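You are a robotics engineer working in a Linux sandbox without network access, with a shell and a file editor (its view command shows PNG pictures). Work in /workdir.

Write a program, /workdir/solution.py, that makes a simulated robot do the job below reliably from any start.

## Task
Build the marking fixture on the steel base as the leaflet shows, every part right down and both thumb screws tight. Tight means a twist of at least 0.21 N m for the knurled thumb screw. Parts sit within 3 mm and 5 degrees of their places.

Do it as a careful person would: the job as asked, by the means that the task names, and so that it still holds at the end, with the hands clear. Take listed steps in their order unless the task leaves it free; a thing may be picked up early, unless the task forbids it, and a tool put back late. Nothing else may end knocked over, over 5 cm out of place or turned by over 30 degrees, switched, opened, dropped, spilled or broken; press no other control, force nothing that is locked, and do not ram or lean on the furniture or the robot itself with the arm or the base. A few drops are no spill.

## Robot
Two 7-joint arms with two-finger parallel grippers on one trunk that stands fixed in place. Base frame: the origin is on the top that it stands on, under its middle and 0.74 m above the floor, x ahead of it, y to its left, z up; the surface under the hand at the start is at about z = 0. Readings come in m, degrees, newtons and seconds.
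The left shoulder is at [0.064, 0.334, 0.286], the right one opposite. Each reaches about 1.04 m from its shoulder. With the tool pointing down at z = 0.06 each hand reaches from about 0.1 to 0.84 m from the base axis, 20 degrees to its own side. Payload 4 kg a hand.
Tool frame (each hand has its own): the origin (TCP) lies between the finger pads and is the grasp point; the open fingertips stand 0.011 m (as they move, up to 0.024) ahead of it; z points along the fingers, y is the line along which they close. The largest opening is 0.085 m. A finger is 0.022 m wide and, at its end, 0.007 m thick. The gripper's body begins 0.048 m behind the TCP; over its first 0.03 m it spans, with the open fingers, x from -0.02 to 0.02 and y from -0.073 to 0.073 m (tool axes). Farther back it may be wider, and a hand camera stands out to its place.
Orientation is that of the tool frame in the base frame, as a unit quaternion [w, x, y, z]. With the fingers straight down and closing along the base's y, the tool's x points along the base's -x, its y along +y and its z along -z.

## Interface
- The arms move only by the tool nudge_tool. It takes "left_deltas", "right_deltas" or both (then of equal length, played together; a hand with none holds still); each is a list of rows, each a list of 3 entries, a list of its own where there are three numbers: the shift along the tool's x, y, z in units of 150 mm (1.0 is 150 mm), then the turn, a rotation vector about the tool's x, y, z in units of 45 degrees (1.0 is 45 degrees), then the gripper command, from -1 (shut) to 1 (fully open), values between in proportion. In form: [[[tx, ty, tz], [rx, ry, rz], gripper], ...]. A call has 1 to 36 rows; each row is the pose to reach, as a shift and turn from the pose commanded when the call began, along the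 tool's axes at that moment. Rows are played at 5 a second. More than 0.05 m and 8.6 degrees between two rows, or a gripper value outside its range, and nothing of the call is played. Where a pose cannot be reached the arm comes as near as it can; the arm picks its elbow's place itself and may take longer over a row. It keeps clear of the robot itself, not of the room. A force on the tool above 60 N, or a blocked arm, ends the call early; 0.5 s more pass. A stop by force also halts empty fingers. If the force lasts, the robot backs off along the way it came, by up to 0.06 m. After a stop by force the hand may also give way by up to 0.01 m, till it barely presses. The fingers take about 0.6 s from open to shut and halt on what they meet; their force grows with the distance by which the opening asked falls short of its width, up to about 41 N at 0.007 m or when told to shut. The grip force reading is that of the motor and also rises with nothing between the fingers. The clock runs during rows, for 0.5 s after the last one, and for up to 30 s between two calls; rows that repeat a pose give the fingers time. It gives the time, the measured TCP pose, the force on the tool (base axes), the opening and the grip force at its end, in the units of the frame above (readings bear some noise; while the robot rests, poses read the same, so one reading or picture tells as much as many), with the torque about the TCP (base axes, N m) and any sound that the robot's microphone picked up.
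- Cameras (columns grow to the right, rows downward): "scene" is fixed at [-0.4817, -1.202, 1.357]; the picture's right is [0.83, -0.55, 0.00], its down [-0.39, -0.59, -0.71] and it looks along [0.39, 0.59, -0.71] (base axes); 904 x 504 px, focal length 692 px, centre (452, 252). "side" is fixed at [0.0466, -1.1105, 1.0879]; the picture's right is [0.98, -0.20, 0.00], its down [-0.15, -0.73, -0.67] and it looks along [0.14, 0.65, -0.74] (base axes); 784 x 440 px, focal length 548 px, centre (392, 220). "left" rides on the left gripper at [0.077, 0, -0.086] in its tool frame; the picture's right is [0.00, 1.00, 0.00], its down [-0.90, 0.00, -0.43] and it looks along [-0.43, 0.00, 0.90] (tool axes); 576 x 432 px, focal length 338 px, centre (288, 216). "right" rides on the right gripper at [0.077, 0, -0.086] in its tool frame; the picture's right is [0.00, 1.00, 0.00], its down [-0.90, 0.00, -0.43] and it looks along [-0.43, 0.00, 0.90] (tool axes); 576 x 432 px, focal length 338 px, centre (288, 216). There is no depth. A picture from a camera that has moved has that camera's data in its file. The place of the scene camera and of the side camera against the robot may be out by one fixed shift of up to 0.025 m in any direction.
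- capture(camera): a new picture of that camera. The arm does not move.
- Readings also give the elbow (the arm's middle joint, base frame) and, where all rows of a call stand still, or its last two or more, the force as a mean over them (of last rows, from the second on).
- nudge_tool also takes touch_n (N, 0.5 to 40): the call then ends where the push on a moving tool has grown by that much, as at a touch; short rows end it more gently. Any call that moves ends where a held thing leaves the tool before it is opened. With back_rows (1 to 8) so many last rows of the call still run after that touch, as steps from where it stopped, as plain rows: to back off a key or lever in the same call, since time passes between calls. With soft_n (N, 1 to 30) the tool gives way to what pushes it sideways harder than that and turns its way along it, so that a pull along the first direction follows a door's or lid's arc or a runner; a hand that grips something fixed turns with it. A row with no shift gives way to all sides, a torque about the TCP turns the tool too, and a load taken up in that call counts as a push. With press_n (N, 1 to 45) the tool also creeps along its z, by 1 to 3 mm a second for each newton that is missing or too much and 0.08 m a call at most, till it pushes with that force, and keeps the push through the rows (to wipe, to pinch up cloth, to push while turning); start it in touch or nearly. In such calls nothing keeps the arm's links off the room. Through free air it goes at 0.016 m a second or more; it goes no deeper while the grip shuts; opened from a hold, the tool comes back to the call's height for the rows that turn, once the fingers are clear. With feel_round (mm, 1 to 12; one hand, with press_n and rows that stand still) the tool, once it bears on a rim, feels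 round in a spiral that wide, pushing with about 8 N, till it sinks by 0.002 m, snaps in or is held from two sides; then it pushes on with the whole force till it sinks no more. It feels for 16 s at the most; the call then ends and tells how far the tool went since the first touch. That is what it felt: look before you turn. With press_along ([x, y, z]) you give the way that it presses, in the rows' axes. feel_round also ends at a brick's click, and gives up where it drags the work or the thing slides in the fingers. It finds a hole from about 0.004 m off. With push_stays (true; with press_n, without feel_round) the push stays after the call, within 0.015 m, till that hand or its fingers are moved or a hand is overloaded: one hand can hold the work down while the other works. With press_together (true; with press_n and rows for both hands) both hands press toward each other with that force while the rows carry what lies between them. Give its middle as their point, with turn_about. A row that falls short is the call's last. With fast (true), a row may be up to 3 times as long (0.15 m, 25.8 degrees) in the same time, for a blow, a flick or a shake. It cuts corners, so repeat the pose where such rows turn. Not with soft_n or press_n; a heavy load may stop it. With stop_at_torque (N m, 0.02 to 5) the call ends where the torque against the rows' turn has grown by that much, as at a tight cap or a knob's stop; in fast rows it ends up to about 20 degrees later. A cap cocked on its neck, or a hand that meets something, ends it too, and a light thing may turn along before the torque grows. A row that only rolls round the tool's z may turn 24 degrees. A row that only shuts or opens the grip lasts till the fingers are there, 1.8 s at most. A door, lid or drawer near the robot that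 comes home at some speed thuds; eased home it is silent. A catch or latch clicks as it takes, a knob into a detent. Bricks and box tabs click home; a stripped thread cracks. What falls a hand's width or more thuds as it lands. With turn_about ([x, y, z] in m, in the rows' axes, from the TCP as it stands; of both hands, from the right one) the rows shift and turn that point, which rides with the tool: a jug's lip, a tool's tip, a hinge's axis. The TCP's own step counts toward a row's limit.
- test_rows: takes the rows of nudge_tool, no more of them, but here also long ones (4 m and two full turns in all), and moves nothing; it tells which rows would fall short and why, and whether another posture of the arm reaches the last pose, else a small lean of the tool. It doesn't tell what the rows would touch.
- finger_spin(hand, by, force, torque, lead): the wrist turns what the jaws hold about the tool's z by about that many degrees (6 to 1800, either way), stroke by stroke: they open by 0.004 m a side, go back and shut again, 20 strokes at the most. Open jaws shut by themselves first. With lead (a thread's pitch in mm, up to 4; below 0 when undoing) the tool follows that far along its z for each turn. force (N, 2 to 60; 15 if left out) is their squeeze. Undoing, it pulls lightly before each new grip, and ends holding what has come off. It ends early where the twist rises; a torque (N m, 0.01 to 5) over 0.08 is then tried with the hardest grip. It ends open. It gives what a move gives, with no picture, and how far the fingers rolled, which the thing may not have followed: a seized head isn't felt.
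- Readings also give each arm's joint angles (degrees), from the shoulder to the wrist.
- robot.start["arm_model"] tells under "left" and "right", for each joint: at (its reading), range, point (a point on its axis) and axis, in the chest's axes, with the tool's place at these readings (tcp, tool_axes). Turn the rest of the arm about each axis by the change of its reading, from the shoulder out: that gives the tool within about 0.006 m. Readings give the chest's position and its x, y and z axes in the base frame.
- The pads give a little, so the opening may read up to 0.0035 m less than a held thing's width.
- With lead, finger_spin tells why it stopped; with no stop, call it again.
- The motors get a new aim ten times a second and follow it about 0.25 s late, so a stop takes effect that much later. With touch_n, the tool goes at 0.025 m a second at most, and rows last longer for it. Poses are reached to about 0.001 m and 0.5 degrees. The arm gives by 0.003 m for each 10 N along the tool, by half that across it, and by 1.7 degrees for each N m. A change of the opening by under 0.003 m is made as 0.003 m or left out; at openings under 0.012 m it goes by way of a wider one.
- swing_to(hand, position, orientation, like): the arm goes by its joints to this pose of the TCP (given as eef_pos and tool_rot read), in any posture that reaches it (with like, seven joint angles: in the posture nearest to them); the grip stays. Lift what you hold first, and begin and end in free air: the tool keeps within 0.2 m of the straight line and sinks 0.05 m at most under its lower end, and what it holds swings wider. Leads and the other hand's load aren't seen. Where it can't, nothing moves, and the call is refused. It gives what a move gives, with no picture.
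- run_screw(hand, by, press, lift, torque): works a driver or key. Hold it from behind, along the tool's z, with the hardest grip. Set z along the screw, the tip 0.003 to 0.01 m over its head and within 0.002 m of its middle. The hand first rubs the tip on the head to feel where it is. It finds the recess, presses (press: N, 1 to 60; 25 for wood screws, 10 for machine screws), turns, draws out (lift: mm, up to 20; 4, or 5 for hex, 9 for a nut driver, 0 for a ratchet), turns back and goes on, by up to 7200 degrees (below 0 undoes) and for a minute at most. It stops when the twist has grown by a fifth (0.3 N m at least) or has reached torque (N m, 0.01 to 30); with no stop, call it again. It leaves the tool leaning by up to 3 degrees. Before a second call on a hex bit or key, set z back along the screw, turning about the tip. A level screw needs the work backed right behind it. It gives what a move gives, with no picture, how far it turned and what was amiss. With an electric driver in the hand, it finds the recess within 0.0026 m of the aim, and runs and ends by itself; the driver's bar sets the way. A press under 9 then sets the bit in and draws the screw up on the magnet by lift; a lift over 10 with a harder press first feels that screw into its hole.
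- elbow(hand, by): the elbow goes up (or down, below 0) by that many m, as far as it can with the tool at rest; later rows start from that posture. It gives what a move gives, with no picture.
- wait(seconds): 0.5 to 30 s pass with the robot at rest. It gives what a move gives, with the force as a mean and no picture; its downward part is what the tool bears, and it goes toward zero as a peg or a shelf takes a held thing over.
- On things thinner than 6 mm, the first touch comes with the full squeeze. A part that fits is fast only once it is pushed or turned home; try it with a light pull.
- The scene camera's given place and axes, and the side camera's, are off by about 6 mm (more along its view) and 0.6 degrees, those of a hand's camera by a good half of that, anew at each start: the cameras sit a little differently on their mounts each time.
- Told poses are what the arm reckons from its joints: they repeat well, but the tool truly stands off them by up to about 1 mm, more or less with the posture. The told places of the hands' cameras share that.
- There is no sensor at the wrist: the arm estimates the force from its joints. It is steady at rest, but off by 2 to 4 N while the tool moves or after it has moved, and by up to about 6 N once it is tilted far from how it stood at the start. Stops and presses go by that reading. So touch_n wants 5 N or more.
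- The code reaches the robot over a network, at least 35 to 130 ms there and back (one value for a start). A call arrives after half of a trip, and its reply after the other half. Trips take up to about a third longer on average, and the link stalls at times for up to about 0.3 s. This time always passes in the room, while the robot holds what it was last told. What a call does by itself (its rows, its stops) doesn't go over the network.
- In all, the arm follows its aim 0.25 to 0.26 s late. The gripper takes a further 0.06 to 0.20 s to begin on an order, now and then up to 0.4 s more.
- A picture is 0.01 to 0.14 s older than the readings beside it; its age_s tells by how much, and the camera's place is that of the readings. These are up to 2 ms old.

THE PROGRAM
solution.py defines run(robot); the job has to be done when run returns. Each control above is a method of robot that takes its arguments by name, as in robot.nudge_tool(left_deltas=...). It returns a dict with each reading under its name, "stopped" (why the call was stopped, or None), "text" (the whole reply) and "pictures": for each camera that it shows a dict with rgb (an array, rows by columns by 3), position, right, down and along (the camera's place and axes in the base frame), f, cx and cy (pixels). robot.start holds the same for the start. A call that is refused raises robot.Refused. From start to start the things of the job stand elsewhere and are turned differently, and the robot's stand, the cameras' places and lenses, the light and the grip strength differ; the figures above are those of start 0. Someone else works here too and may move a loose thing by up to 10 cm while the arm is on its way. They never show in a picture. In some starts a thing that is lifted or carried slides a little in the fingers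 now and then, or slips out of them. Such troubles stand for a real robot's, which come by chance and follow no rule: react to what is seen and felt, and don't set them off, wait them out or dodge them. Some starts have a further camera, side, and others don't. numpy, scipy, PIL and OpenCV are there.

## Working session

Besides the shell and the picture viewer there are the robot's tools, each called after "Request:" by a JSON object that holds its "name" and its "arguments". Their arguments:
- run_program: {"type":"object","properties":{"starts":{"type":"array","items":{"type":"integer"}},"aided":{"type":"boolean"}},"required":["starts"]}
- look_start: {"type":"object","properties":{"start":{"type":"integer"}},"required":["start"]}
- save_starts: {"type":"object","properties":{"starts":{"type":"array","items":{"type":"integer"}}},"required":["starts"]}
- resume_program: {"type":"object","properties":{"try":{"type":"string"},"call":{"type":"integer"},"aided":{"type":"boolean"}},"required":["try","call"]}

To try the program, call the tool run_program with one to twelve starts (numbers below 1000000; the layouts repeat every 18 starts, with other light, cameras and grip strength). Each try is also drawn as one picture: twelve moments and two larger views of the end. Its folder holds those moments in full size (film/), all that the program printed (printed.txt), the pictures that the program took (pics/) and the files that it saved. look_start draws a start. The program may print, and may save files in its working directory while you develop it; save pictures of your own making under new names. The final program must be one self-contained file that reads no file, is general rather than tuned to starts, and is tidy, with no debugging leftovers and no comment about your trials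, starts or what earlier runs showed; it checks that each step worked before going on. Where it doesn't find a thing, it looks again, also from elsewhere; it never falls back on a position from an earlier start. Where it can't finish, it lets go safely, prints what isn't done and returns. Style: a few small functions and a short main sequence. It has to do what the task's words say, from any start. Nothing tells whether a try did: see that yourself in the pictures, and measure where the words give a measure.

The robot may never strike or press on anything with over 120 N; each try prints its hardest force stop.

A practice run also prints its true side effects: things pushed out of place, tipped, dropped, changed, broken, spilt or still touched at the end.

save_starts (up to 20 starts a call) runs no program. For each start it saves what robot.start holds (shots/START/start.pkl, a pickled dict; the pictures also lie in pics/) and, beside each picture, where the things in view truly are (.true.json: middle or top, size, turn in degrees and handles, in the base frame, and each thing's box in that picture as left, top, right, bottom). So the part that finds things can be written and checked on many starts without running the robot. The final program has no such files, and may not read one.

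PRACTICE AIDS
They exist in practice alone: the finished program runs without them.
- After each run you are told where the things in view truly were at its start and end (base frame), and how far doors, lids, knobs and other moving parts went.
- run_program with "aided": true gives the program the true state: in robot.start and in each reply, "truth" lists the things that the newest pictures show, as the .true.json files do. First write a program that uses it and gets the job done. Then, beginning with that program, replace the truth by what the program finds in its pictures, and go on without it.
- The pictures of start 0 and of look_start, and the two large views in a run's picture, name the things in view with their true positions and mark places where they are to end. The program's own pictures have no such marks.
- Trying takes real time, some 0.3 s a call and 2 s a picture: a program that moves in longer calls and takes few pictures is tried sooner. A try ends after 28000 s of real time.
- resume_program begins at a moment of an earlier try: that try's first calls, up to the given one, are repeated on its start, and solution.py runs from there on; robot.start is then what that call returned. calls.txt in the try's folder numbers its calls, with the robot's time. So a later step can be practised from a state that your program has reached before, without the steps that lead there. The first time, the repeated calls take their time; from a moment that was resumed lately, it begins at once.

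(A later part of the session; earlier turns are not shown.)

```bash
cd /workdir && cat src/a_geometry.py src/b_arm.py src/c_things.py
```

```text
"""Builds the marking fixture on the steel base, in the order of the leaflet.

The hand cameras find every thing by matching its known shape. Each part is taken with a grip that
leaves the hand room both where it lies and where it goes, felt into its place, and checked there.
Lengths are in metres (shapes in millimetres), angles in degrees, poses are 4 x 4 matrices.
"""
import functools
import itertools
from dataclasses import dataclass, field

import cv2
import numpy as np
from scipy.optimize import least_squares
from scipy.spatial.transform import Rotation

MM = 0.001
UP = np.array([0.0, 0.0, 1.0])
CHANCE = np.random.default_rng(0)


class Trouble(Exception):
    """A step did not work."""


class Lost(Trouble):
    """A thing is nowhere to be seen."""


# ---------------------------------------------------------------- poses and solids

def pose(place=(0, 0, 0), rotvec=(0, 0, 0)):
    frame = np.eye(4)
    frame[:3, :3] = Rotation.from_rotvec(rotvec, degrees=True).as_matrix()
    frame[:3, 3] = place
    return frame


def shift(x=0.0, y=0.0, z=0.0):
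    return pose((x, y, z))


def turn(x=0.0, y=0.0, z=0.0):
    return pose(rotvec=(x, y, z))


def rotvec(frame):
    return Rotation.from_matrix(frame[..., :3, :3]).as_rotvec(degrees=True)


def apply(frame, points):
    return points @ np.swapaxes(frame[..., :3, :3], -1, -2) + frame[..., None, :3, 3]


def inverse(frame):
    return np.linalg.inv(frame)


def length(vectors):
    return np.linalg.norm(vectors, axis=-1)


def unit(vectors):
    return vectors / (length(vectors)[..., None] + 1e-12)


def tilt(frame):
    return np.degrees(np.arccos(np.clip(frame[2, 2], -1, 1)))


@dataclass
class Solid:
    """A union of boxes and cylinders: their frames, their half sizes and which of them are round."""
    frames: np.ndarray = field(default_factory=lambda: np.zeros((0, 4, 4)))
    halves: np.ndarray = field(default_factory=lambda: np.zeros((0, 3)))
    round: np.ndarray = field(default_factory=lambda: np.zeros(0, bool))

    def __add__(self, other):
        return Solid(*(np.concatenate(pair) for pair in zip(vars(self).values(), vars(other).values())))

    def at(self, frame):
        return Solid(frame @ self.frames, self.halves, self.round)

    def middle(self):
        return np.average(self.frames[:, :3, 3], 0, self.halves.prod(1))

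    def distance(self, points):
        """How far each point lies outside the solid (below 0: inside)."""
        nearest = np.full(points.shape[:-1], np.inf)
        for frame, half, is_round in zip(self.frames, self.halves, self.round):
            x, y, z = np.moveaxis(abs((points - frame[:3, 3]) @ frame[:3, :3]), -1, 0)
            over = np.array([np.hypot(x, y) - half[0], z - half[2]] if is_round else
                            [x - half[0], y - half[1], z - half[2]])
            outside = np.sqrt((np.maximum(over, 0) ** 2).sum(0))
            nearest = np.minimum(nearest, outside + np.minimum(over.max(0), 0))
        return nearest

    def hides(self, eye, points, grow=-0.3 * MM):
        """Whether the solid stands between the eye and each point."""
        back, half = inverse(self.frames), self.halves[:, None] + grow
        start = apply(back, eye[None])
        way = apply(back, points) - start + 1e-12
        near, far = (-np.sign(way) * half - start) / way, (np.sign(way) * half - start) / way
        a, b = (way[..., :2] ** 2).sum(-1), (way * start)[..., :2].sum(-1)
        square = b * b - a * ((start[..., :2] ** 2).sum(-1) - half[..., 0] ** 2)
        root = np.sign(square) * np.sqrt(abs(square))
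        near[self.round, :, :2] = ((-b - root) / a)[self.round, :, None]
        far[self.round, :, :2] = ((-b + root) / a)[self.round, :, None]
        return (np.maximum(near.max(-1), 0) < np.minimum(far.min(-1), 1)).any(0)


def box(x, y, z, is_round=False):
    """A box between these (low, high) limits, in millimetres."""
    low, high = np.array([x, y, z], float).T * MM
    return Solid(pose((low + high) / 2)[None], (high - low)[None] / 2, np.array([is_round]))


def rod(radius, low, high, x=0, y=0):
    """An upright cylinder, in millimetres."""
    return box((x - radius, x + radius), (y - radius, y + radius), (low, high), True)


def union(solids):
    return sum(solids, Solid())


# ---------------------------------------------------------------- the robot

OPEN = 0.085
DOWN = turn(y=180)
PARKED = np.array([0.0, -30, 0, 55, 0, 95, 0])
CAMERA = pose((0.077, 0, -0.0865), (-20.0, -20.0, 88.37))
MAST = (rod(57, 0, 50) + rod(40, 50, 85) + box((-120, 78), (-31, 31), (82, 108))
        + rod(20, 0, 800).at(pose((0, 0, 0.09), (0, -16, 0))))
ARM_FEET = union(rod(47, 0, 300, 60, y) + box((-5, 60), (y - 30, y + 30), (0, 130)) for y in (330, -330))


def fingertip(opening):
    """How far the fingertips stand ahead of the TCP at this opening."""
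    return np.sqrt(0.0572 ** 2 - (opening / 2 - 0.005) ** 2) - 0.033


def hand_balls(opening):
    """The hand as balls in the tool frame: rows of x, y, z and radius."""
    side, tip = opening / 2 / MM, fingertip(opening) / MM
    finger = [(x, side + y, tip - z, 0) for x in (-11, -5.5, 0, 5.5, 11)
              for y, z in ((0, 0), (3.5, 0), (7, 0), (0, 7), (13, 7), (0, 14), (13, 14), (0, 22), (14, 22))]
    knuckle, joint = np.array([0, 58, -62 - 0.3 * side, 12]), np.array([0, side + 21, tip - 47, 12])
    links = [*np.linspace(joint, knuckle, 4), (0, side + 8, tip - 32, 7), (0, side + 7, tip - 47, 11),
             (0, side / 2 + 10, tip - 65, 12), (0, 12, -62, 13), (0, 32, -80, 13)]
    finger += [np.add(ball, (x, 0, 0, 0)) for ball in links for x in (-7, 7)]
    half = finger + [(62, 28, -160, 22), (-42, 6, -100, 17), (-42, 6, -115, 17)]
    body = [(82, 0, -102, 22), (55, 0, -118, 12), (62, 0, -160, 22)] + [(0, 0, -z, 41) for z in range(125, 260, 25)]
    return np.vstack([half, np.multiply(half, (1, -1, 1, 1)), body]) * MM


def clearance(balls, frames, solid):
    """The least gap between the solid and these balls, for each frame that they are put in."""
    return (solid.distance(apply(frames, balls[:, :3])) - balls[:, 3]).min(-1)


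class Arm:
    """One arm: its kinematics, its readings and its commands."""

    def __init__(self, robot, side):
        model, chest = robot.start["arm_model"][side], np.array(robot.start["chest position"])
        self.robot, self.side, self.sign, self.opening = robot, side, 1 if side == "left" else -1, OPEN
        self.known_angles, self.limits = np.array(model["at"]), np.array(model["range"])
        self.pivots, self.axes = np.array(model["point"]) + chest, unit(np.array(model["axis"]))
        self.known_tool = pose(model["tcp"] + chest, rotvec(np.array(model["tool_axes"]).T))
        self.mount_error, self.bench_tint = np.zeros(6), np.array([-0.265, -0.16, 4.9])
        self.read(robot.start)

    def read(self, reply):
        w, *xyz = reply[self.side + "_tool_rot"]
        self.tool = pose(reply[self.side + "_eef_pos"], Rotation.from_quat([*xyz, w]).as_rotvec(degrees=True))
        self.angles = np.array(reply[self.side + "_joint angles"])
        self.force = np.array(reply[self.side + "_contact_force"])
        self.width = reply[self.side + "_width"]
        return reply

    def chain(self, angles):
        """For rows of joint angles: the tool's poses, and each joint's place and axis."""
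        frames, pivots, axes = np.tile(np.eye(4), (len(angles), 1, 1)), [], []
        for pivot, axis, change in zip(self.pivots, self.axes, (angles - self.known_angles).T):
            pivots.append(frames[:, :3, :3] @ pivot + frames[:, :3, 3])
            axes.append(frames[:, :3, :3] @ axis)
            step = np.tile(np.eye(4), (len(angles), 1, 1))
            step[:, :3, :3] = Rotation.from_rotvec(change[:, None] * axis, degrees=True).as_matrix()
            step[:, :3, 3] = pivot - step[:, :3, :3] @ pivot
            frames = frames @ step
        return frames @ self.known_tool, np.stack(pivots, 1), np.stack(axes, 1)

    def solve(self, goals, angles, rounds=25):
        """Joint angles near the given ones that reach the goals, and whether they do within the limits."""
        for _ in range(rounds):
            tools, pivots, axes = self.chain(angles)
            miss = np.hstack([goals[:, :3, 3] - tools[:, :3, 3], 0.3 * np.radians(rotvec(goals @ inverse(tools)))])
            slope = np.concatenate([np.cross(axes, tools[:, None, :3, 3] - pivots), 0.3 * axes], 2)
            normal = slope.swapaxes(1, 2) @ slope + 1e-4 * np.eye(6)
            step = np.degrees(slope @ np.linalg.solve(normal, miss[..., None]))[..., 0]
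            angles = angles + step / np.maximum(1, abs(step).max(1, keepdims=True) / 25)
        return angles, length(miss) < MM

    def slack(self, angles):
        return np.minimum(angles - self.limits[:, 0], self.limits[:, 1] - angles).min(-1)

    def postures(self, goals):
        """Several postures for each goal: which goal each is for, and its joint angles."""
        upright = self.chain(np.zeros((1, 7)))[2][0, :, 2]
        wrists = (goals @ shift(z=-0.31))[:, :3, 3] - self.pivots[0]
        seeds = [((heading - swivel) * upright[0], 25, swivel * upright[2], 100, 0, 55, 0)
                 for heading in np.degrees(np.arctan2(wrists[:, 1], wrists[:, 0])) for swivel in (-70, -35, 0, 35, 70)]
        which = np.repeat(np.arange(len(goals)), 5)
        angles, reached = self.solve(goals[which], np.reshape(seeds, (-1, 7)))
        angles = (angles + 180) % 360 - 180
        good = reached & (self.slack(angles) > 3)
        return which[good], angles[good]

    def links(self, angles):
        """The upper arm and forearm as balls (middles, radii) for rows of joint angles, and the tool's poses."""
        tools, pivots, _ = self.chain(angles)
        runs = [np.linspace(pivots[:, a], pivots[:, b], n, axis=1) for a, b, n in ((1, 3, 8), (3, 5, 7), (5, 6, 4))]
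        return np.concatenate(runs, 1), np.repeat([0.06, 0.05, 0.045], [8, 7, 4]), tools

    def balls(self):
        """The arm and its hand as they stand, as balls."""
        (middles,), radii, _ = self.links(self.angles[None])
        hand = hand_balls(self.width)
        return np.vstack([np.c_[middles, radii], np.c_[apply(self.tool, hand[:, :3]), hand[:, 3]]])

    def solid(self, angles):
        """The arm in this posture, as something to keep clear of."""
        (middles,), radii, (tool,) = self.links(angles[None])
        hand = box((-60, 102), (-78, 78), (-180, 25)).at(tool)
        return hand + union(rod(r, -r, r).at(pose(middle)) for middle, r in zip(middles, radii / MM))

    def gaps(self, angles, room, balls):
        """For rows of joint angles: the gap of the links and that of the hand, to the room and to the arm itself."""
        middles, radii, tools = self.links(angles)
        hand = apply(tools, balls[:, :3])
        links = (room.distance(middles) - radii).min(1)
        wrist = (ARM_FEET.distance(middles[:, 9:]) - radii[9:]).min(1)
        own = (length(hand[:, ::3, None] - middles[:, None, :8]) - radii[:8] - balls[::3, None, 3]).min((1, 2))
        return np.minimum.reduce([links, wrist, own]), ((room + ARM_FEET).distance(hand) - balls[:, 3]).min(1)

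    def play(self, goals, **options):
        """Plays these tool poses as rows."""
        steps = inverse(self.tool) @ np.array(goals)
        grip = float(np.clip(2 * self.opening / OPEN - 1, -1, 1))
        rows = [[(step[:3, 3] / 0.15).tolist(), (rotvec(step) / 45).tolist(), grip] for step in steps]
        return self.read(self.robot.nudge_tool(**{self.side + "_deltas": rows}, **options))

    def line(self, goal, stride=0.03, **options):
        """Moves the tool straight to the goal."""
        step = inverse(self.tool) @ goal
        count = int(min(36, 1 + max(length(step[:3, 3]) / stride, length(rotvec(step)) / 7)))
        shares = np.arange(1, count + 1) / count
        return self.play([self.tool @ pose(step[:3, 3] * s, rotvec(step) * s) for s in shares], **options)

    def grip(self, opening):
        self.opening = opening
        self.play([self.tool] * 3)

    def swing(self, angles, splits=2):
        """Goes by the joints to this posture, by halves if need be, and tells whether it got there."""
        goal = self.chain(angles[None])[0][0]
        *xyz, w = Rotation.from_matrix(goal[:3, :3]).as_quat().tolist()
        try:
            reply = self.read(self.robot.swing_to(hand=self.side, position=goal[:3, 3].tolist(),
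                                                  orientation=[w, *xyz], like=angles.tolist()))
        except self.robot.Refused as refusal:
            print("   REFUSED", refusal, self.angles.round(), angles.round())  # DEV
            return splits > 0 and all(self.swing(stop, splits - 1) for stop in ((self.angles + angles) / 2, angles))
        if abs(self.angles - angles).max() > 10: print("   POSTURE", self.angles.round(), angles.round())  # DEV
        if reply["stopped"]:
            raise Trouble(reply["stopped"])
        return True


def route(arm, goal, room, balls):
    """Postures that take the arm to the goal posture with room to spare, or None."""
    def gaps(angles):
        return np.minimum(*arm.gaps(angles, room, balls))

    @functools.cache
    def is_clear(start, end):
        count = 2 + int(abs(stops[end] - stops[start]).max() / 3)
        return gaps(np.linspace(stops[start], stops[end], count)).min() > wanted

    ends = np.array([arm.angles, goal])
    wanted = min(0.02, gaps(ends).min() - 3 * MM)
    raised = arm.solve(shift(z=0.15) @ arm.chain(ends)[0], ends)[0]
    spread = np.linspace(0.2, 1.5, 120)[:, None] * (25, 15, 25, 15, 25, 20, 30)
    stops = np.vstack([ends, raised, raised.mean(0) + spread * CHANCE.normal(size=spread.shape)])
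    usable = [i for i in np.nonzero((arm.slack(stops) > 4) & (gaps(stops) > wanted))[0] if i > 1]
    paths = [(0, *first, *middle, *last, 1) for first in ((), (2,)) for last in ((), (3,))
             for middle in [()] + [(i,) for i in usable if i > 3] if set(first + last) <= set(usable)]
    for path in sorted(paths, key=lambda path: length(np.diff(stops[list(path)], axis=0)).sum() + 20 * len(path))[:150]:
        if all(is_clear(*leg) for leg in zip(path, path[1:])):
            return stops[list(path[1:])]
    return None


def travel(arm, postures, room, balls, least):
    """Takes the arm to the handiest one of these postures that it finds a way to, and tells whether it did."""
    if not len(postures):
        return False
    gaps = np.minimum(*arm.gaps(postures, room, balls))
    costs = length(postures - arm.angles) + 2 * abs(postures[:, 2]) + 4000 * np.maximum(0.05 - gaps, 0)
    for index in [i for i in np.argsort(costs) if gaps[i] > least][:4]:
        path = route(arm, postures[index], room, balls)
        if path is not None and all(arm.swing(posture) for posture in path):
            return True
    if len(postures) == 1: print("   NOWAY", gaps, arm.angles.round(), postures.round())  # DEV
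    return False


def aims(eye, target):
    """Tool poses that put the hand's camera at the eye, looking at the target."""
    along = unit(np.subtract(target, eye))
    lean = unit(np.cross(-UP, along)) * np.degrees(np.arccos(-along[2]))
    return np.array([pose(eye, lean) @ DOWN @ turn(z=roll) @ inverse(CAMERA) for roll in range(0, 360, 15)])


# ---------------------------------------------------------------- the things

# Colours as limits of log red/green, log blue/green and log brightness, each against the bench top.
STEEL = ((0.05, 0.0, -0.9), (0.37, 0.3, 3))
GREY = ((0.07, -0.03, -5), (0.42, 0.35, 3))
BRASS = ((0.0, -3, -1.5), (0.6, -0.36, 3))
WOOD = ((0.38, -0.35, -0.8), (0.62, -0.05, 1))
ORANGE = ((0.62, -3, -2), (3, -0.4, 2))
BLUE = ((-3, 0.3, -2), (-0.2, 3, 2))
SPINS = tuple(turn(z=angle) for angle in range(0, 360, 15))


@dataclass(eq=False)
class Kind:
    """A kind of thing. Its shape has its foot at the origin and z up, as it sits in the fixture."""
    name: str
    count: int
    colour: tuple
    solid: Solid
    coloured: Solid = None                            # the piece of it that has the colour
    mirrors: bool = False                             # only its upper side shows the colour
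    marks: Solid = field(default_factory=Solid)       # holes and other lines on its faces
    level: float = None                               # the height of its foot (mm), if it is not round
    twins: tuple = (0,)                               # turns that only its marks tell apart
    turns: tuple = SPINS                              # turns that make no difference
    holds: tuple = ()                                 # width, lower and upper end (mm), and heading of the faces to grip
    resting: tuple = ()                               # tilts in which it can be set down on the bench
    rest: Solid = field(default_factory=Solid)        # what it stands on at first

    def __post_init__(self):
        self.coloured = self.coloured or self.solid


@dataclass(eq=False)
class Thing:
    kind: Kind
    frame: np.ndarray
    rating: float = 1.0
    mounted: bool = False

    def solid(self):
        return self.kind.solid.at(self.frame)

    def middle(self):
        return self.solid().middle()


def rims(radius, height, places):
    return union(rod(radius, height, height, x, y) for x, y in places)


def slab(width, length_, low, high, x=0, y=0):
    return box((x - width / 2, x + width / 2), (y - length_ / 2, y + length_ / 2), (low, high))


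SCREW_HOLES, DOWEL_HOLES, POST_HOLES = ([(x, y), (x, -y)] for x, y in ((-28, 135), (-42, 108), (45, 120)))
SPIGOT_HOLES, PIN_HOLES = [(-28, y) for y in (70, 0, -70)], [(-8, y) for y in (41, -29, -99)]
BASE_MARKS = rims(4.1, 18, SCREW_HOLES) + rims(6.2, 18, DOWEL_HOLES) + union(slab(14.4, 14.4, 18, 18, *at) for at in POST_HOLES)
PLATE_MARKS = rims(4.2, 10, SCREW_HOLES) + rims(6.2, 10, DOWEL_HOLES) + rims(8, 10, SPIGOT_HOLES) + rims(5, 10, PIN_HOLES)
CARD = slab(2, 420, 0, 297).at(pose((-0.096, 0, 0.002), (0, 27, 0)))

BASE = Kind("steel base", 1, STEEL, slab(140, 340, 0, 18), marks=BASE_MARKS, level=0)
LEAFLET = Kind("leaflet", 1, STEEL, CARD + slab(193, 420, 0, 2), slab(16, 420, 0, 15, x=-88), level=0, twins=(0, 180))
SCREW_BLOCK = Kind("screw block", 1, WOOD, slab(110, 210, 0, 16), level=0)
SPIGOT_BLOCK = Kind("spigot block", 1, WOOD, slab(115, 230, 0, 16), level=0)
PLATE = Kind("nest plate", 1, BLUE, slab(58, 300, 0, 10), marks=PLATE_MARKS.at(shift(x=28 * MM)), level=12,
             twins=(0, 180), turns=SPINS[:1], holds=((58, 0, 10, 90), (58, 0, 10, 270)), rest=slab(66, 212, -12, 0))
SHIELD = Kind("beam shield", 1, ORANGE, slab(4, 232, 0, 85), level=6, turns=SPINS[::12], holds=((4, 55, 85, 90),),
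              rest=slab(56, 170, -6, 13))
POST = Kind("grooved post", 2, GREY, slab(14, 14, 0, 15) + slab(24, 20, 15, 85), mirrors=True,
            marks=slab(8.8, 10.8, 85, 85, x=7.6) + slab(0, 4.6, 27, 78, x=12), level=4, twins=(0, 90, 180, 270),
            turns=SPINS[:1], holds=((20, 55, 85, 0), (20, 55, 85, 180), (24, 55, 85, 90), (24, 55, 85, 270)), resting=(90,))
SPIGOT = Kind("spigot", 3, STEEL, rod(7.8, 0, 10) + rod(24, 10, 20.5) + rod(22.5, 20.5, 22), mirrors=True,
              marks=rims(4, 22, [(0, 0)]), holds=((48, 10, 21, 0),), resting=(0,))
SCREW = Kind("thumb screw", 2, GREY, rod(3, 0, 16) + rod(7.5, 16, 28.5) + rod(14, 28.5, 40.5), holds=((28, 29, 40, 0),), resting=(90,))
PIN = Kind("brass pin", 3, BRASS, rod(4.8, 0, 10) + rod(6.5, 10, 37) + rod(5.5, 37, 38), holds=((13, 10, 37, 0),), resting=(0, 90))
DOWEL = Kind("dowel", 2, STEEL, rod(4.5, 0, 30) + rod(6, 1.5, 28.5), mirrors=True, holds=((12, 2, 29, 0),), resting=(0, 90),
             turns=SPINS + tuple(pose((0, 0, 0.03), (180, 0, 0)) @ spin for spin in SPINS))
LARGE, SMALL = (LEAFLET, SHIELD, PLATE, SPIGOT_BLOCK, SCREW_BLOCK), (POST, SPIGOT, SCREW, PIN, DOWEL)
REGIONS = {LEAFLET: ((0.3, 0), (0.12, 0.15)), SCREW_BLOCK: ((0.08, -0.3), (0.42, 0.3))}


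@dataclass
class Step:
    """A part's place on the base: where (mm), its foot's height there, how deep it goes in, and its heading."""
    kind: Kind
    place: tuple
    foot: float
    depth: float
    heading: float = 0

    def seat(self, base):
        return base @ pose(np.array([*self.place, self.foot]) * MM, (0, 0, self.heading))


STEPS = ([Step(DOWEL, at, 3, 15) for at in DOWEL_HOLES] + [Step(PLATE, (-28, 0), 18, 15)]
         + [Step(SCREW, at, 18, 10) for at in SCREW_HOLES] + [Step(SPIGOT, at, 18, 10) for at in SPIGOT_HOLES]
         + [Step(PIN, at, 18, 10) for at in PIN_HOLES]
         + [Step(POST, POST_HOLES[0], 3, 15, -90), Step(POST, POST_HOLES[1], 3, 15, 90), Step(SHIELD, (45, 0), 30, 58)])
```

```bash
cd /workdir && cat src/d_vision.py src/e_bench.py
```

```text
# ---------------------------------------------------------------- seeing

class View:
    """A picture from a hand's camera, without the pixels that the robot itself may cover."""

    def __init__(self, picture, arm, robot_balls):
        self.arm, self.focal = arm, picture["f"]
        self.middle = np.array([picture["cx"], picture["cy"]]) - 0.5
        self.told = pose(picture["position"], rotvec(np.array([picture[k] for k in ("right", "down", "along")]).T))
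        self.rgb = cv2.GaussianBlur(picture["rgb"].astype(np.float32), (0, 0), 0.7)
        red, green, blue = np.moveaxis(np.log(self.rgb + 4), -1, 0)
        tint = np.dstack([red - green, blue - green, green])
        bench = tint[(tint[..., 0] < -0.12) & (tint[..., 1] < -0.05) & (green > 4)]
        if len(bench) > 5000:
            arm.bench_tint = np.median(bench[bench[:, 0] < np.percentile(bench[:, 0], 20) + 0.07], axis=0)
        self.tint, self.masks = (tint - arm.bench_tint).astype(np.float32), {}
        self.free = np.ones(green.shape, np.float32)
        self.free[-12:] = 0
        pixels, depths = self.project(robot_balls[:, :3])
        for pixel, depth, radius in zip(pixels, depths, robot_balls[:, 3]):
            if depth > 0.03:
                cv2.circle(self.free, pixel.astype(int).tolist(), int(self.focal * (1.1 * radius + 2 * MM) / depth), 0, -1)
        self.free = cv2.morphologyEx(self.free, cv2.MORPH_OPEN, np.ones((25, 25)))

    @property
    def camera(self):
        return self.told @ pose(self.arm.mount_error[:3], np.degrees(self.arm.mount_error[3:]))

    def project(self, points):
        camera = self.camera
        local = (points - camera[:3, 3]) @ camera[:3, :3]
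        return self.middle + self.focal * local[..., :2] / np.maximum(local[..., 2:], 1e-3), local[..., 2]

    def sample(self, image, points):
        """The image's values where these points lie in it; 0 beyond its borders."""
        pixels = self.project(points.reshape(-1, 3))[0].astype(np.float32)
        rows = np.resize(pixels, (len(pixels) // 1024 + 1, 1024, 2))
        values = cv2.remap(image, rows, None, cv2.INTER_LINEAR).reshape(-1, *image.shape[2:])
        return values[:len(pixels)].reshape(points.shape[:-1] + image.shape[2:])

    def sees(self, points, scene):
        seen = self.sample(self.free, points) > 0.99
        seen[seen] = ~scene.hides(self.camera[:3, 3], points[seen])
        return seen

    def mask(self, colour):
        if colour not in self.masks:
            self.masks[colour] = np.dstack([cv2.inRange(self.tint, *colour) / np.float32(255) * self.free, self.free])
        return self.masks[colour]


def coloured_share(colour, points, middles, views, scene):
    """For rows of points, each about one of the middles: how much the views agree that they have this colour."""
    sums = np.zeros(points.shape[:-1] + (2,))
    for view in views:
        seen = view.sees(middles, scene)
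        sums[seen] += view.sample(view.mask(colour), points[seen])
    return (sums[..., 0] / (sums[..., 1] + 0.2)) ** 1.5


def probes(kind, frame):
    """Points where the kind shows its colour in this pose, and as many in a band around them."""
    solid, chance = kind.coloured.at(frame), np.random.default_rng(0)
    sizes = solid.halves.prod(1) ** (1 if kind.mirrors else 0.5)
    which = chance.choice(len(sizes), 3000, p=sizes / sizes.sum())
    inner = apply(solid.frames[which], (solid.halves[which] * chance.uniform(-1, 1, (3000, 3)))[:, None])[:, 0]
    inner = inner[solid.distance(inner) < 0]
    if kind.mirrors:
        inner = inner[~solid.hides(10 * UP, inner + 3 * MM * UP, 0)]
    band = 4 * MM + solid.halves.max() / 12
    outer = inner + band * unit(chance.normal(size=inner.shape) * (1, 1, 0))
    outer = outer[~solid.hides(10 * UP, outer - 0.1 * UP, band / 3)]
    return np.array([np.resize(inner, (48, 3)), np.resize(outer, (48, 3))])


def sweep(kind, stances, places, views, scene):
    """For each stance at each place: how well the kind's colour fills its shape and ends there, and that pose."""
    scores, frames = [], []
    for stance in stances:
        points = probes(kind, stance)
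        middle = points[0].mean(0)
        offsets = places - kind.coloured.at(stance).middle() * (1, 1, 0)
        shares = coloured_share(kind.colour, points + offsets[:, None, None], middle + offsets, views, scene).mean(-1)
        scores.append(shares[:, 0] - shares[:, 1])
        frames.append(stance + np.pad(offsets[..., None], ((0, 0), (0, 1), (3, 0))))
    return np.array(scores), np.array(frames)


def edges(solid, eye):
    """Points along the solid's edges and outlines as seen from the eye, and the way that each runs."""
    lines = []
    for frame, half, is_round in zip(solid.frames, solid.halves, solid.round):
        if is_round:
            x, y, _ = apply(inverse(frame), eye[None])[0]
            sides = np.arctan2(y, x) + np.arccos(min(1, half[0] / np.hypot(x, y))) * np.array([1, -1])
            unit_lines = [[(np.cos(a), np.sin(a), 0), UP] for a in sides] + [
                [(np.cos(a), np.sin(a), z), (-0.13 * np.sin(a), 0.13 * np.cos(a), 0)]
                for a in np.arange(24) * np.pi / 12 for z in (1, -1)]
        else:
            unit_lines = [[np.roll((0, a, b), k), np.roll((1, 0, 0), k)]
                          for k in range(3) for a in (1, -1) for b in (1, -1)]
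        lines.append(np.unique(np.array(unit_lines) * half, axis=0) @ frame[:3, :3].T + [frame[:3, 3], (0, 0, 0)])
    middles, ways = np.concatenate(lines).swapaxes(0, 1)
    counts = np.minimum(np.ceil(length(ways) / (1.5 * MM)), 14).astype(int)
    shares = np.concatenate([(2 * np.arange(n) + 1) / n - 1 for n in counts[counts > 0]])
    middles, ways = np.repeat(middles, counts, 0), np.repeat(ways, counts, 0)
    return middles + 0.9 * shares[:, None] * ways, unit(ways)


def match(thing, view, scene, reach):
    """The thing's edge points in view: their places, the way across each, how far off an edge shows, how strongly, and the pixel's size."""
    eye = view.camera[:3, 3]
    points, ways = edges((thing.kind.solid + thing.kind.marks).at(thing.frame), eye)
    across = np.cross(unit(points - eye), ways)
    seen = view.sees(points, scene + thing.solid()) & (length(across) > 0.15)
    points, across = points[seen], unit(across[seen])
    pixel = length(thing.frame[:3, 3] - eye) / view.focal
    steps = np.arange(-int(4 * max(reach / pixel, 1.5)) - 3, int(4 * max(reach / pixel, 1.5)) + 4) * pixel / 4
    lines = points[:, None] + steps[:, None] * across[:, None]
    colours, free = view.sample(view.rgb, lines), view.sample(view.free, lines).min(1) > 0.99
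    slopes = length(colours[:, 6:] - colours[:, :-6]) / (15 + 0.1 * colours.mean((1, 2)))[:, None]
    peaks = np.where((slopes[:, 1:-1] >= slopes[:, 2:]) & (slopes[:, 1:-1] >= slopes[:, :-2]), slopes[:, 1:-1], 0)
    best = (np.sqrt(peaks) * (1 - 0.6 * (steps[4:-4] / steps[-4]) ** 2)).argmax(1)
    strength = np.minimum(peaks[np.arange(len(best)), best], 1)
    return points[free], across[free], steps[4:-4][best][free], strength[free], pixel


def motion(points, across, frame):
    """How far each point moves across its edge for small shifts along the frame's axes and turns about them."""
    return np.hstack([across @ frame[:3, :3], np.cross(points - frame[:3, 3], across) @ frame[:3, :3]])


def fit(thing, views, scene, slack, axes=np.eye(4), reach=5 * MM, calibrate=None):
    """Moves the thing till its edges lie on those in the views, and tells which share of them does.

    Slack is how far it may be off along the axes (mm) and about them (degrees).
    With an arm to calibrate, the way that its camera is mounted is fitted too."""
    slack = np.r_[np.multiply(slack[:3], MM), np.radians(slack[3:]), np.repeat([3 * MM, 0.007] if calibrate else [1e-9] * 2, 3)]
    change, start = np.r_[np.zeros(6), calibrate.mount_error if calibrate else np.zeros(6)], thing.frame
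    pivot = pose(thing.middle(), rotvec(axes))
    for reach in reach * np.array([1, 0.8, 0.6, 0.4, 0.3, 0.2, 0.2]):
        rows, offs, strengths, pixels = [], [], [], []
        for view in views:
            points, across, off, strength, pixel = match(thing, view, scene, reach)
            rows.append(np.hstack([motion(points, across, pivot), -motion(points, across, view.camera)]) / pixel)
            offs.append(off / pixel), strengths.append(strength), pixels.append(np.full(len(off), pixel))
        rows, offs, strengths, pixels = (np.concatenate(each) for each in (rows, offs, strengths, pixels))
        step, spread = np.zeros(12), np.maximum(0.4 * reach / pixels, 0.5)
        for _ in range(6):
            weights = strengths / (1 + ((rows @ step - offs) / spread) ** 2) / spread ** 2 / 4
            step = np.linalg.solve(rows.T * weights @ rows + np.diag(slack ** -2), rows.T * weights @ offs - change / slack ** 2)
        change += step
        thing.frame = pivot @ pose(change[:3], np.degrees(change[3:6])) @ inverse(pivot) @ start
        if calibrate:
            calibrate.mount_error = change[6:]
    return (strengths * (abs(rows @ step - offs) < np.maximum(1, 0.7 * MM / pixels))).sum() / (len(offs) + 10)


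def lowest(solid):
    """The height of the solid's lowest point."""
    x, y, z = (abs(solid.frames[:, 2, :3]) * solid.halves).T
    return (solid.frames[:, 2, 3] - z - np.where(solid.round, np.hypot(x, y), x + y)).min()


def leanings(kind, tilts, stride):
    """Poses in which a round part touches the bench, leaning by these angles to all sides."""
    frames = [turn(z=heading) @ turn(y=lean) for lean in tilts
              for heading in np.linspace(0, 360, 1 + int(np.sin(np.radians(lean)) * 359 / stride), endpoint=False)]
    return [shift(z=-lowest(kind.solid.at(frame))) @ frame for frame in frames]


def grid(middle, reach, stride):
    xs, ys = (np.arange(at - span, at + span + stride / 2, stride) for at, span in zip(middle, np.broadcast_to(reach, 2)))
    return np.array([(x, y, 0) for x in xs for y in ys])


def colour_match(thing, views, scene):
    """The share of the thing's outline that has its colour in the views, less that share just beside it."""
    (inner, outer), sums = probes(thing.kind, thing.frame), np.zeros((2, 2))
    for view in views:
        eye = view.camera[:3, 3]
        for total, points in zip(sums, (inner, outer[~thing.solid().hides(eye, 2 * outer - eye, MM)])):
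            total += view.sample(view.mask(thing.kind.colour), points[view.sees(points, scene)]).sum(0)
    return sums[0, 0] / (sums[0, 1] + 10) - sums[1, 0] / (sums[1, 1] + 5)


def rate(thing, views, scene):
    """Fits the thing, taking it to stand or lie straight if it nearly does, and rates it by edges and colour."""
    kind = thing.kind
    if kind.level is None:
        support = fit(thing, views, scene, (5, 5, 3, 10, 10, 10))
    lean = (tilt(thing.frame) + 45) % 90 - 45
    if abs(lean) < 7:
        about = pose(thing.middle())
        thing.frame = about @ pose(rotvec=-lean * unit(np.cross(UP, thing.frame[:3, 2]))) @ inverse(about) @ thing.frame
        support = fit(thing, views, scene, (30, 30, 3, 0.1, 0.1, 10), reach=3 * MM + kind.solid.halves.max() / 12)
    points = probes(kind, thing.frame)[0]
    buried = (scene.distance(points[points[:, 2] > np.median(points[:, 2])]) < -MM).mean()
    sunk = max(0, -lowest(thing.solid()) / MM - 2) / 20
    odd = 0.05 * (abs(lean) >= 7) + 0.1 * (kind.mirrors and tilt(thing.frame) > 45)
    colour = colour_match(thing, views, scene)
    thing.dbg = (round(float(support), 2), round(float(colour), 2), round(float(buried + sunk), 2))
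    thing.rating = (support + colour) / 2 - buried - sunk - odd
    return thing.rating


def witnesses(thing, views, scene, share):
    """The nearest few views that show at least this share of the thing."""
    points = probes(thing.kind, thing.frame)[0]
    views = [view for view in views if view.sees(points, scene).mean() > share]
    return sorted(views, key=lambda view: length(view.camera[:3, 3] - points.mean(0)))[:5]


def confirm(thing, views, scene):
    """How well the views show the thing where it is thought to be."""
    trial, views = Thing(thing.kind, thing.frame), witnesses(thing, views, scene, 0.3)
    return (fit(trial, views, scene, (2, 2, 1, 1, 1, 1), reach=3 * MM) + colour_match(trial, views, scene)) / 2 if views else 0


def identify(kind, frame, views, scene):
    """The thing that a match of its colour at about this pose most likely stands for."""
    middle, views = kind.coloured.at(frame).middle(), witnesses(Thing(kind, frame), views, scene, 0.3)
    if kind.level is None:
        stances = leanings(kind, range(0, 181, 30), 30) + [shift(z=4 * MM)]
        scores, frames = sweep(kind, stances, grid(middle, 9 * MM, 3 * MM), views, scene)
        guesses = []
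        for index in np.argsort(-scores.max(1) - [0.15 * (tilt(stance).round() % 90 == 0) for stance in stances]):
            if len(guesses) < 5 and all(stances[index][:3, 2] @ guess[:3, 2] < 0.8 for guess in guesses):
                guesses.append(frames[index, scores[index].argmax()])
    else:
        slides = kind.solid.halves.max() * np.array([0, 0.2, -0.2] if kind.count == 1 else [0])
        about = pose(kind.coloured.middle() * (1, 1, 0))
        guesses = [frame @ about @ pose((0, slide, 0), (0, 0, twist)) @ inverse(about) for twist in kind.twins for slide in slides]
    return max((Thing(kind, guess, 0) for guess in guesses), key=lambda thing: rate(thing, views, scene) if views else 0)


def find(kind, views, scene, middle, reach):
    """The things of this kind that the views seem to show within reach of the middle, the surest first."""
    stride = 3 * MM + kind.coloured.halves.max() / 30
    stances = leanings(kind, (0, 90), 45) if kind.level is None else [
        pose((0, 0, kind.level * MM), (0, 0, heading)) for heading in range(0, 180, 4 if kind.count == 1 else 20)]
    places = grid(middle, reach, stride)
    points = places[:, None] + [probes(kind, stance)[0].mean(0) * UP for stance in (stances[0], stances[-1])]
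    places = places[coloured_share(kind.colour, points, points[:, 0], views, scene).max(1) > 0.3]
    scores, frames = sweep(kind, stances, places, views, scene)
    found = []
    while len(found) < kind.count + 2 and (scores > 0.2).any():
        best = np.unravel_index(scores.argmax(), scores.shape)
        found.append(identify(kind, frames[best], views, scene))
        scores[:, length(places - places[best[1]]) < 5 * stride] = 0
    found.sort(key=lambda thing: -thing.rating)
    return [thing for index, thing in enumerate(found)
            if thing.rating > 0.3 and all(other.solid().distance(probes(kind, thing.frame)[0]).min() > 0 for other in found[:index])]


# ---------------------------------------------------------------- the bench

LOFT = 0.115
SURE = 0.55
WALLS = box((505, 700), (-1500, 800), (0, 1500)) + box((-900, 700), (600, 800), (0, 1500))
TOP = box((-900, 900), (-1500, 1500), (-200, 0))
CLUTTER = TOP.at(shift(z=0.095))
SIGHTS = ((0.3, 0.42), (0.05, 0.47), (-0.17, 0.45), (0.05, 0.27), (-0.13, 0.13), (0.15, 0.12))


class Bench:
    """What is known of the things on the bench, and the looking that keeps it up to date."""

    def __init__(self, robot):
        self.robot, self.arms, self.things, self.rests = robot, [Arm(robot, "left"), Arm(robot, "right")], [], {}
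        self.middle, self.bases, self.leads = np.array([0.17, -0.17, 0]), {}, []
        self.unseen = box((380, 900), (-500, 500), (0, 280))

    def other(self, arm):
        return self.arms[arm is self.arms[0]]

    def loose(self, kind):
        return [thing for thing in self.things if thing.kind is kind and not thing.mounted]

    def scene(self, *but, least=SURE):
        """All that may hide a thing."""
        things = [thing.solid() for thing in self.things if thing not in but and thing.rating >= least]
        return union([MAST, ARM_FEET, WALLS.at(pose(self.middle)), *self.rests.values(), *things])

    def room(self, *but):
        """All that an arm may run into, but for the other arm."""
        things = [thing.solid() for thing in self.things if thing not in but]
        return union([MAST, TOP, WALLS.at(pose(self.middle)), self.unseen, *self.rests.values(), *things])

    def go(self, arm, postures, load=None, least=4 * MM):
        """Takes the arm to one of these postures, high over the bench, and tells whether it found a way."""
        other = self.other(arm)
        balls = load.balls() if load else hand_balls(arm.width)
        return travel(arm, postures, self.room() + CLUTTER + other.solid(other.angles), balls, least)

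    def park(self, arm):
        if abs(arm.angles - PARKED).max() > 15 and not self.go(arm, PARKED[None]):
            raise Trouble(f"the {arm.side} arm cannot get out of the way")

    def view(self, arm):
        arm.read(self.robot.wait(seconds=0.5))
        picture = self.robot.capture(camera=arm.side)["pictures"][arm.side]
        return View(picture, arm, np.vstack([each.balls() for each in self.arms]))

    def look(self, arm, target, distance, lean, count, rolls=slice(None)):
        """Up to so many views of the target, from different sides."""
        self.park(self.other(arm))
        if arm.opening < OPEN:
            arm.grip(OPEN)
        headings = CHANCE.uniform(0, 360) + 137.5 * np.arange(12)
        ways = [(turn(z=heading) @ turn(y=lean * share))[:3, 2] for share in (1, 0.4) for heading in headings]
        spots = target + 0.04 * np.array(ways) * (1, 1, 0)
        scene, views, taken = self.scene(*[t for t in self.things if length(t.middle() - target) < 0.02]), [], []
        for way in sorted(ways, key=lambda way: round(3 * scene.hides(target + distance * way, spots).mean())):
            if len(views) < count and all(length(way - other) > np.radians(0.8 * lean) for other in taken):
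                if self.go(arm, arm.postures(aims(target + distance * way, target)[rolls])[1], least=0.012):
                    views.append(self.view(arm))
                    taken.append(way)
        return views

    def overview(self):
        views = []
        for arm, (x, y) in itertools.product(self.arms, SIGHTS):
            views += self.look(arm, self.middle + (x, y * arm.sign, 0), 0.44, 15, 1)
        return views

    def search(self, kind, views):
        """Looks for things of this kind in the views, in place of those that are missing or in doubt."""
        known = self.loose(kind)
        wanted = kind.count - sum(thing.mounted for thing in self.things if thing.kind is kind)
        if sum(thing.rating >= SURE for thing in known) >= wanted:
            return
        offset, reach = REGIONS.get(kind, ((0.08, 0), (0.415, 0.59)))
        found = find(kind, views, self.scene(), self.middle[:2] + offset, reach)
        self.leads += [thing for thing in found if thing.rating < SURE]
        found = [thing for thing in found if thing.rating >= SURE]
        known = [old for old in known if all(length(old.middle() - new.middle()) > 0.015 for new in found)]
        self.things = [thing for thing in self.things if thing.kind is not kind or thing.mounted]
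        self.things += sorted(known + found, key=lambda thing: -thing.rating)[:wanted]

    def update(self, views):
        """Doubts the things that the views do not show where they were, and looks for them anew."""
        for thing in [thing for thing in self.things if not thing.mounted]:
            scene = self.scene(thing)
            if witnesses(thing, views, scene, 0.6):
                thing.rating = confirm(thing, views, scene)
        for kind in LARGE + SMALL:
            self.search(kind, views)
            for thing in self.loose(kind):
                if len(kind.rest.frames) and thing.rating >= SURE:
                    self.rests[kind] = kind.rest.at(thing.frame)

    def close_up(self, thing):
        """Near views of the thing from several sides."""
        views, middle = [], thing.middle()
        for arm in sorted(self.arms, key=lambda arm: arm.sign * (self.middle[1] - middle[1])):
            if len(views) < 2:
                views += self.look(arm, middle, 0.25 + 0.6 * thing.kind.solid.halves.max(), 28, 3)
        return views

    def locate(self, kind, choice):
        """A loose part of this kind, just seen from near by."""
        for sweeps in range(3):
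            if sweeps:
                self.update(self.overview())
            for _ in range(5):
                parts = sorted(self.loose(kind), key=lambda part: (part.rating < SURE, part.middle()[1]))
                leads = sorted([lead for lead in self.leads if lead.kind is kind], key=lambda lead: -lead.rating)
                if not parts + leads:
                    break
                part = parts[choice % len(parts)] if parts else leads[0]
                views = self.close_up(part)
                self.things = [thing for thing in self.things if thing is not part]
                self.update(views)
                self.leads = [lead for lead in self.leads if length(lead.middle() - part.middle()) > 0.04]
                seen = [each for each in self.loose(kind) if each.rating >= SURE and length(each.middle() - part.middle()) < 0.03]
                if seen:
                    return max(seen, key=lambda each: each.rating)
        raise Lost(f"no {kind.name} is to be seen")

    def find_base(self):
        """Finds the steel base from above, and with it the walls."""
        views = []
        for arm in self.arms:
            arm.line(shift(z=max(0, 0.34 - arm.tool[2, 3])) @ arm.tool)
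        for arm in 2 * self.arms:
            views += [view for y in (-0.1, 0.05) for view in self.look(arm, np.array([0.27, y, 0]), 0.46, 12, 1)]
            found = find(BASE, views, self.scene(), (0.28, 0), (0.2, 0.3))
            if found and found[0].rating > 0.4:
                return found[0]
        raise Trouble("the steel base is not to be seen")

    def calibrate(self, arm, base):
        """Finds how the arm's camera is mounted, and where the base is by that arm's reckoning."""
        views = [view for first in range(0, 24, 6) for view in self.look(arm, self.middle, 0.3, 20, 1, slice(first, first + 3))]
        seen = Thing(BASE, base.frame)
        for reach in (12 * MM, 4 * MM):
            support = fit(seen, views, self.scene(base), (20, 20, 1, 0.1, 0.1, 5), reach=reach, calibrate=arm)
        self.bases[arm] = base.frame = seen.frame
        return len(views) > 2 and support > 0.6

    def survey(self):
        """Finds the base, sets up the cameras on it, and finds all else."""
        base = self.find_base()
        self.middle = base.middle() * (1, 1, 0)
        self.unseen = box((200, 500), (-380, 380), (0, 280)).at(pose(self.middle))
        base.rating, base.mounted, self.things = 1, True, [base]
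        views = self.overview()
        self.search(LEAFLET, views)
        if self.loose(LEAFLET):
            self.unseen = Solid()
        for arm in self.arms:
            if not any(self.calibrate(arm, base) for _ in range(3)):
                raise Trouble(f"the {arm.side} camera gives no clear view of the base")
        self.things = [base]
        self.update(views)
```

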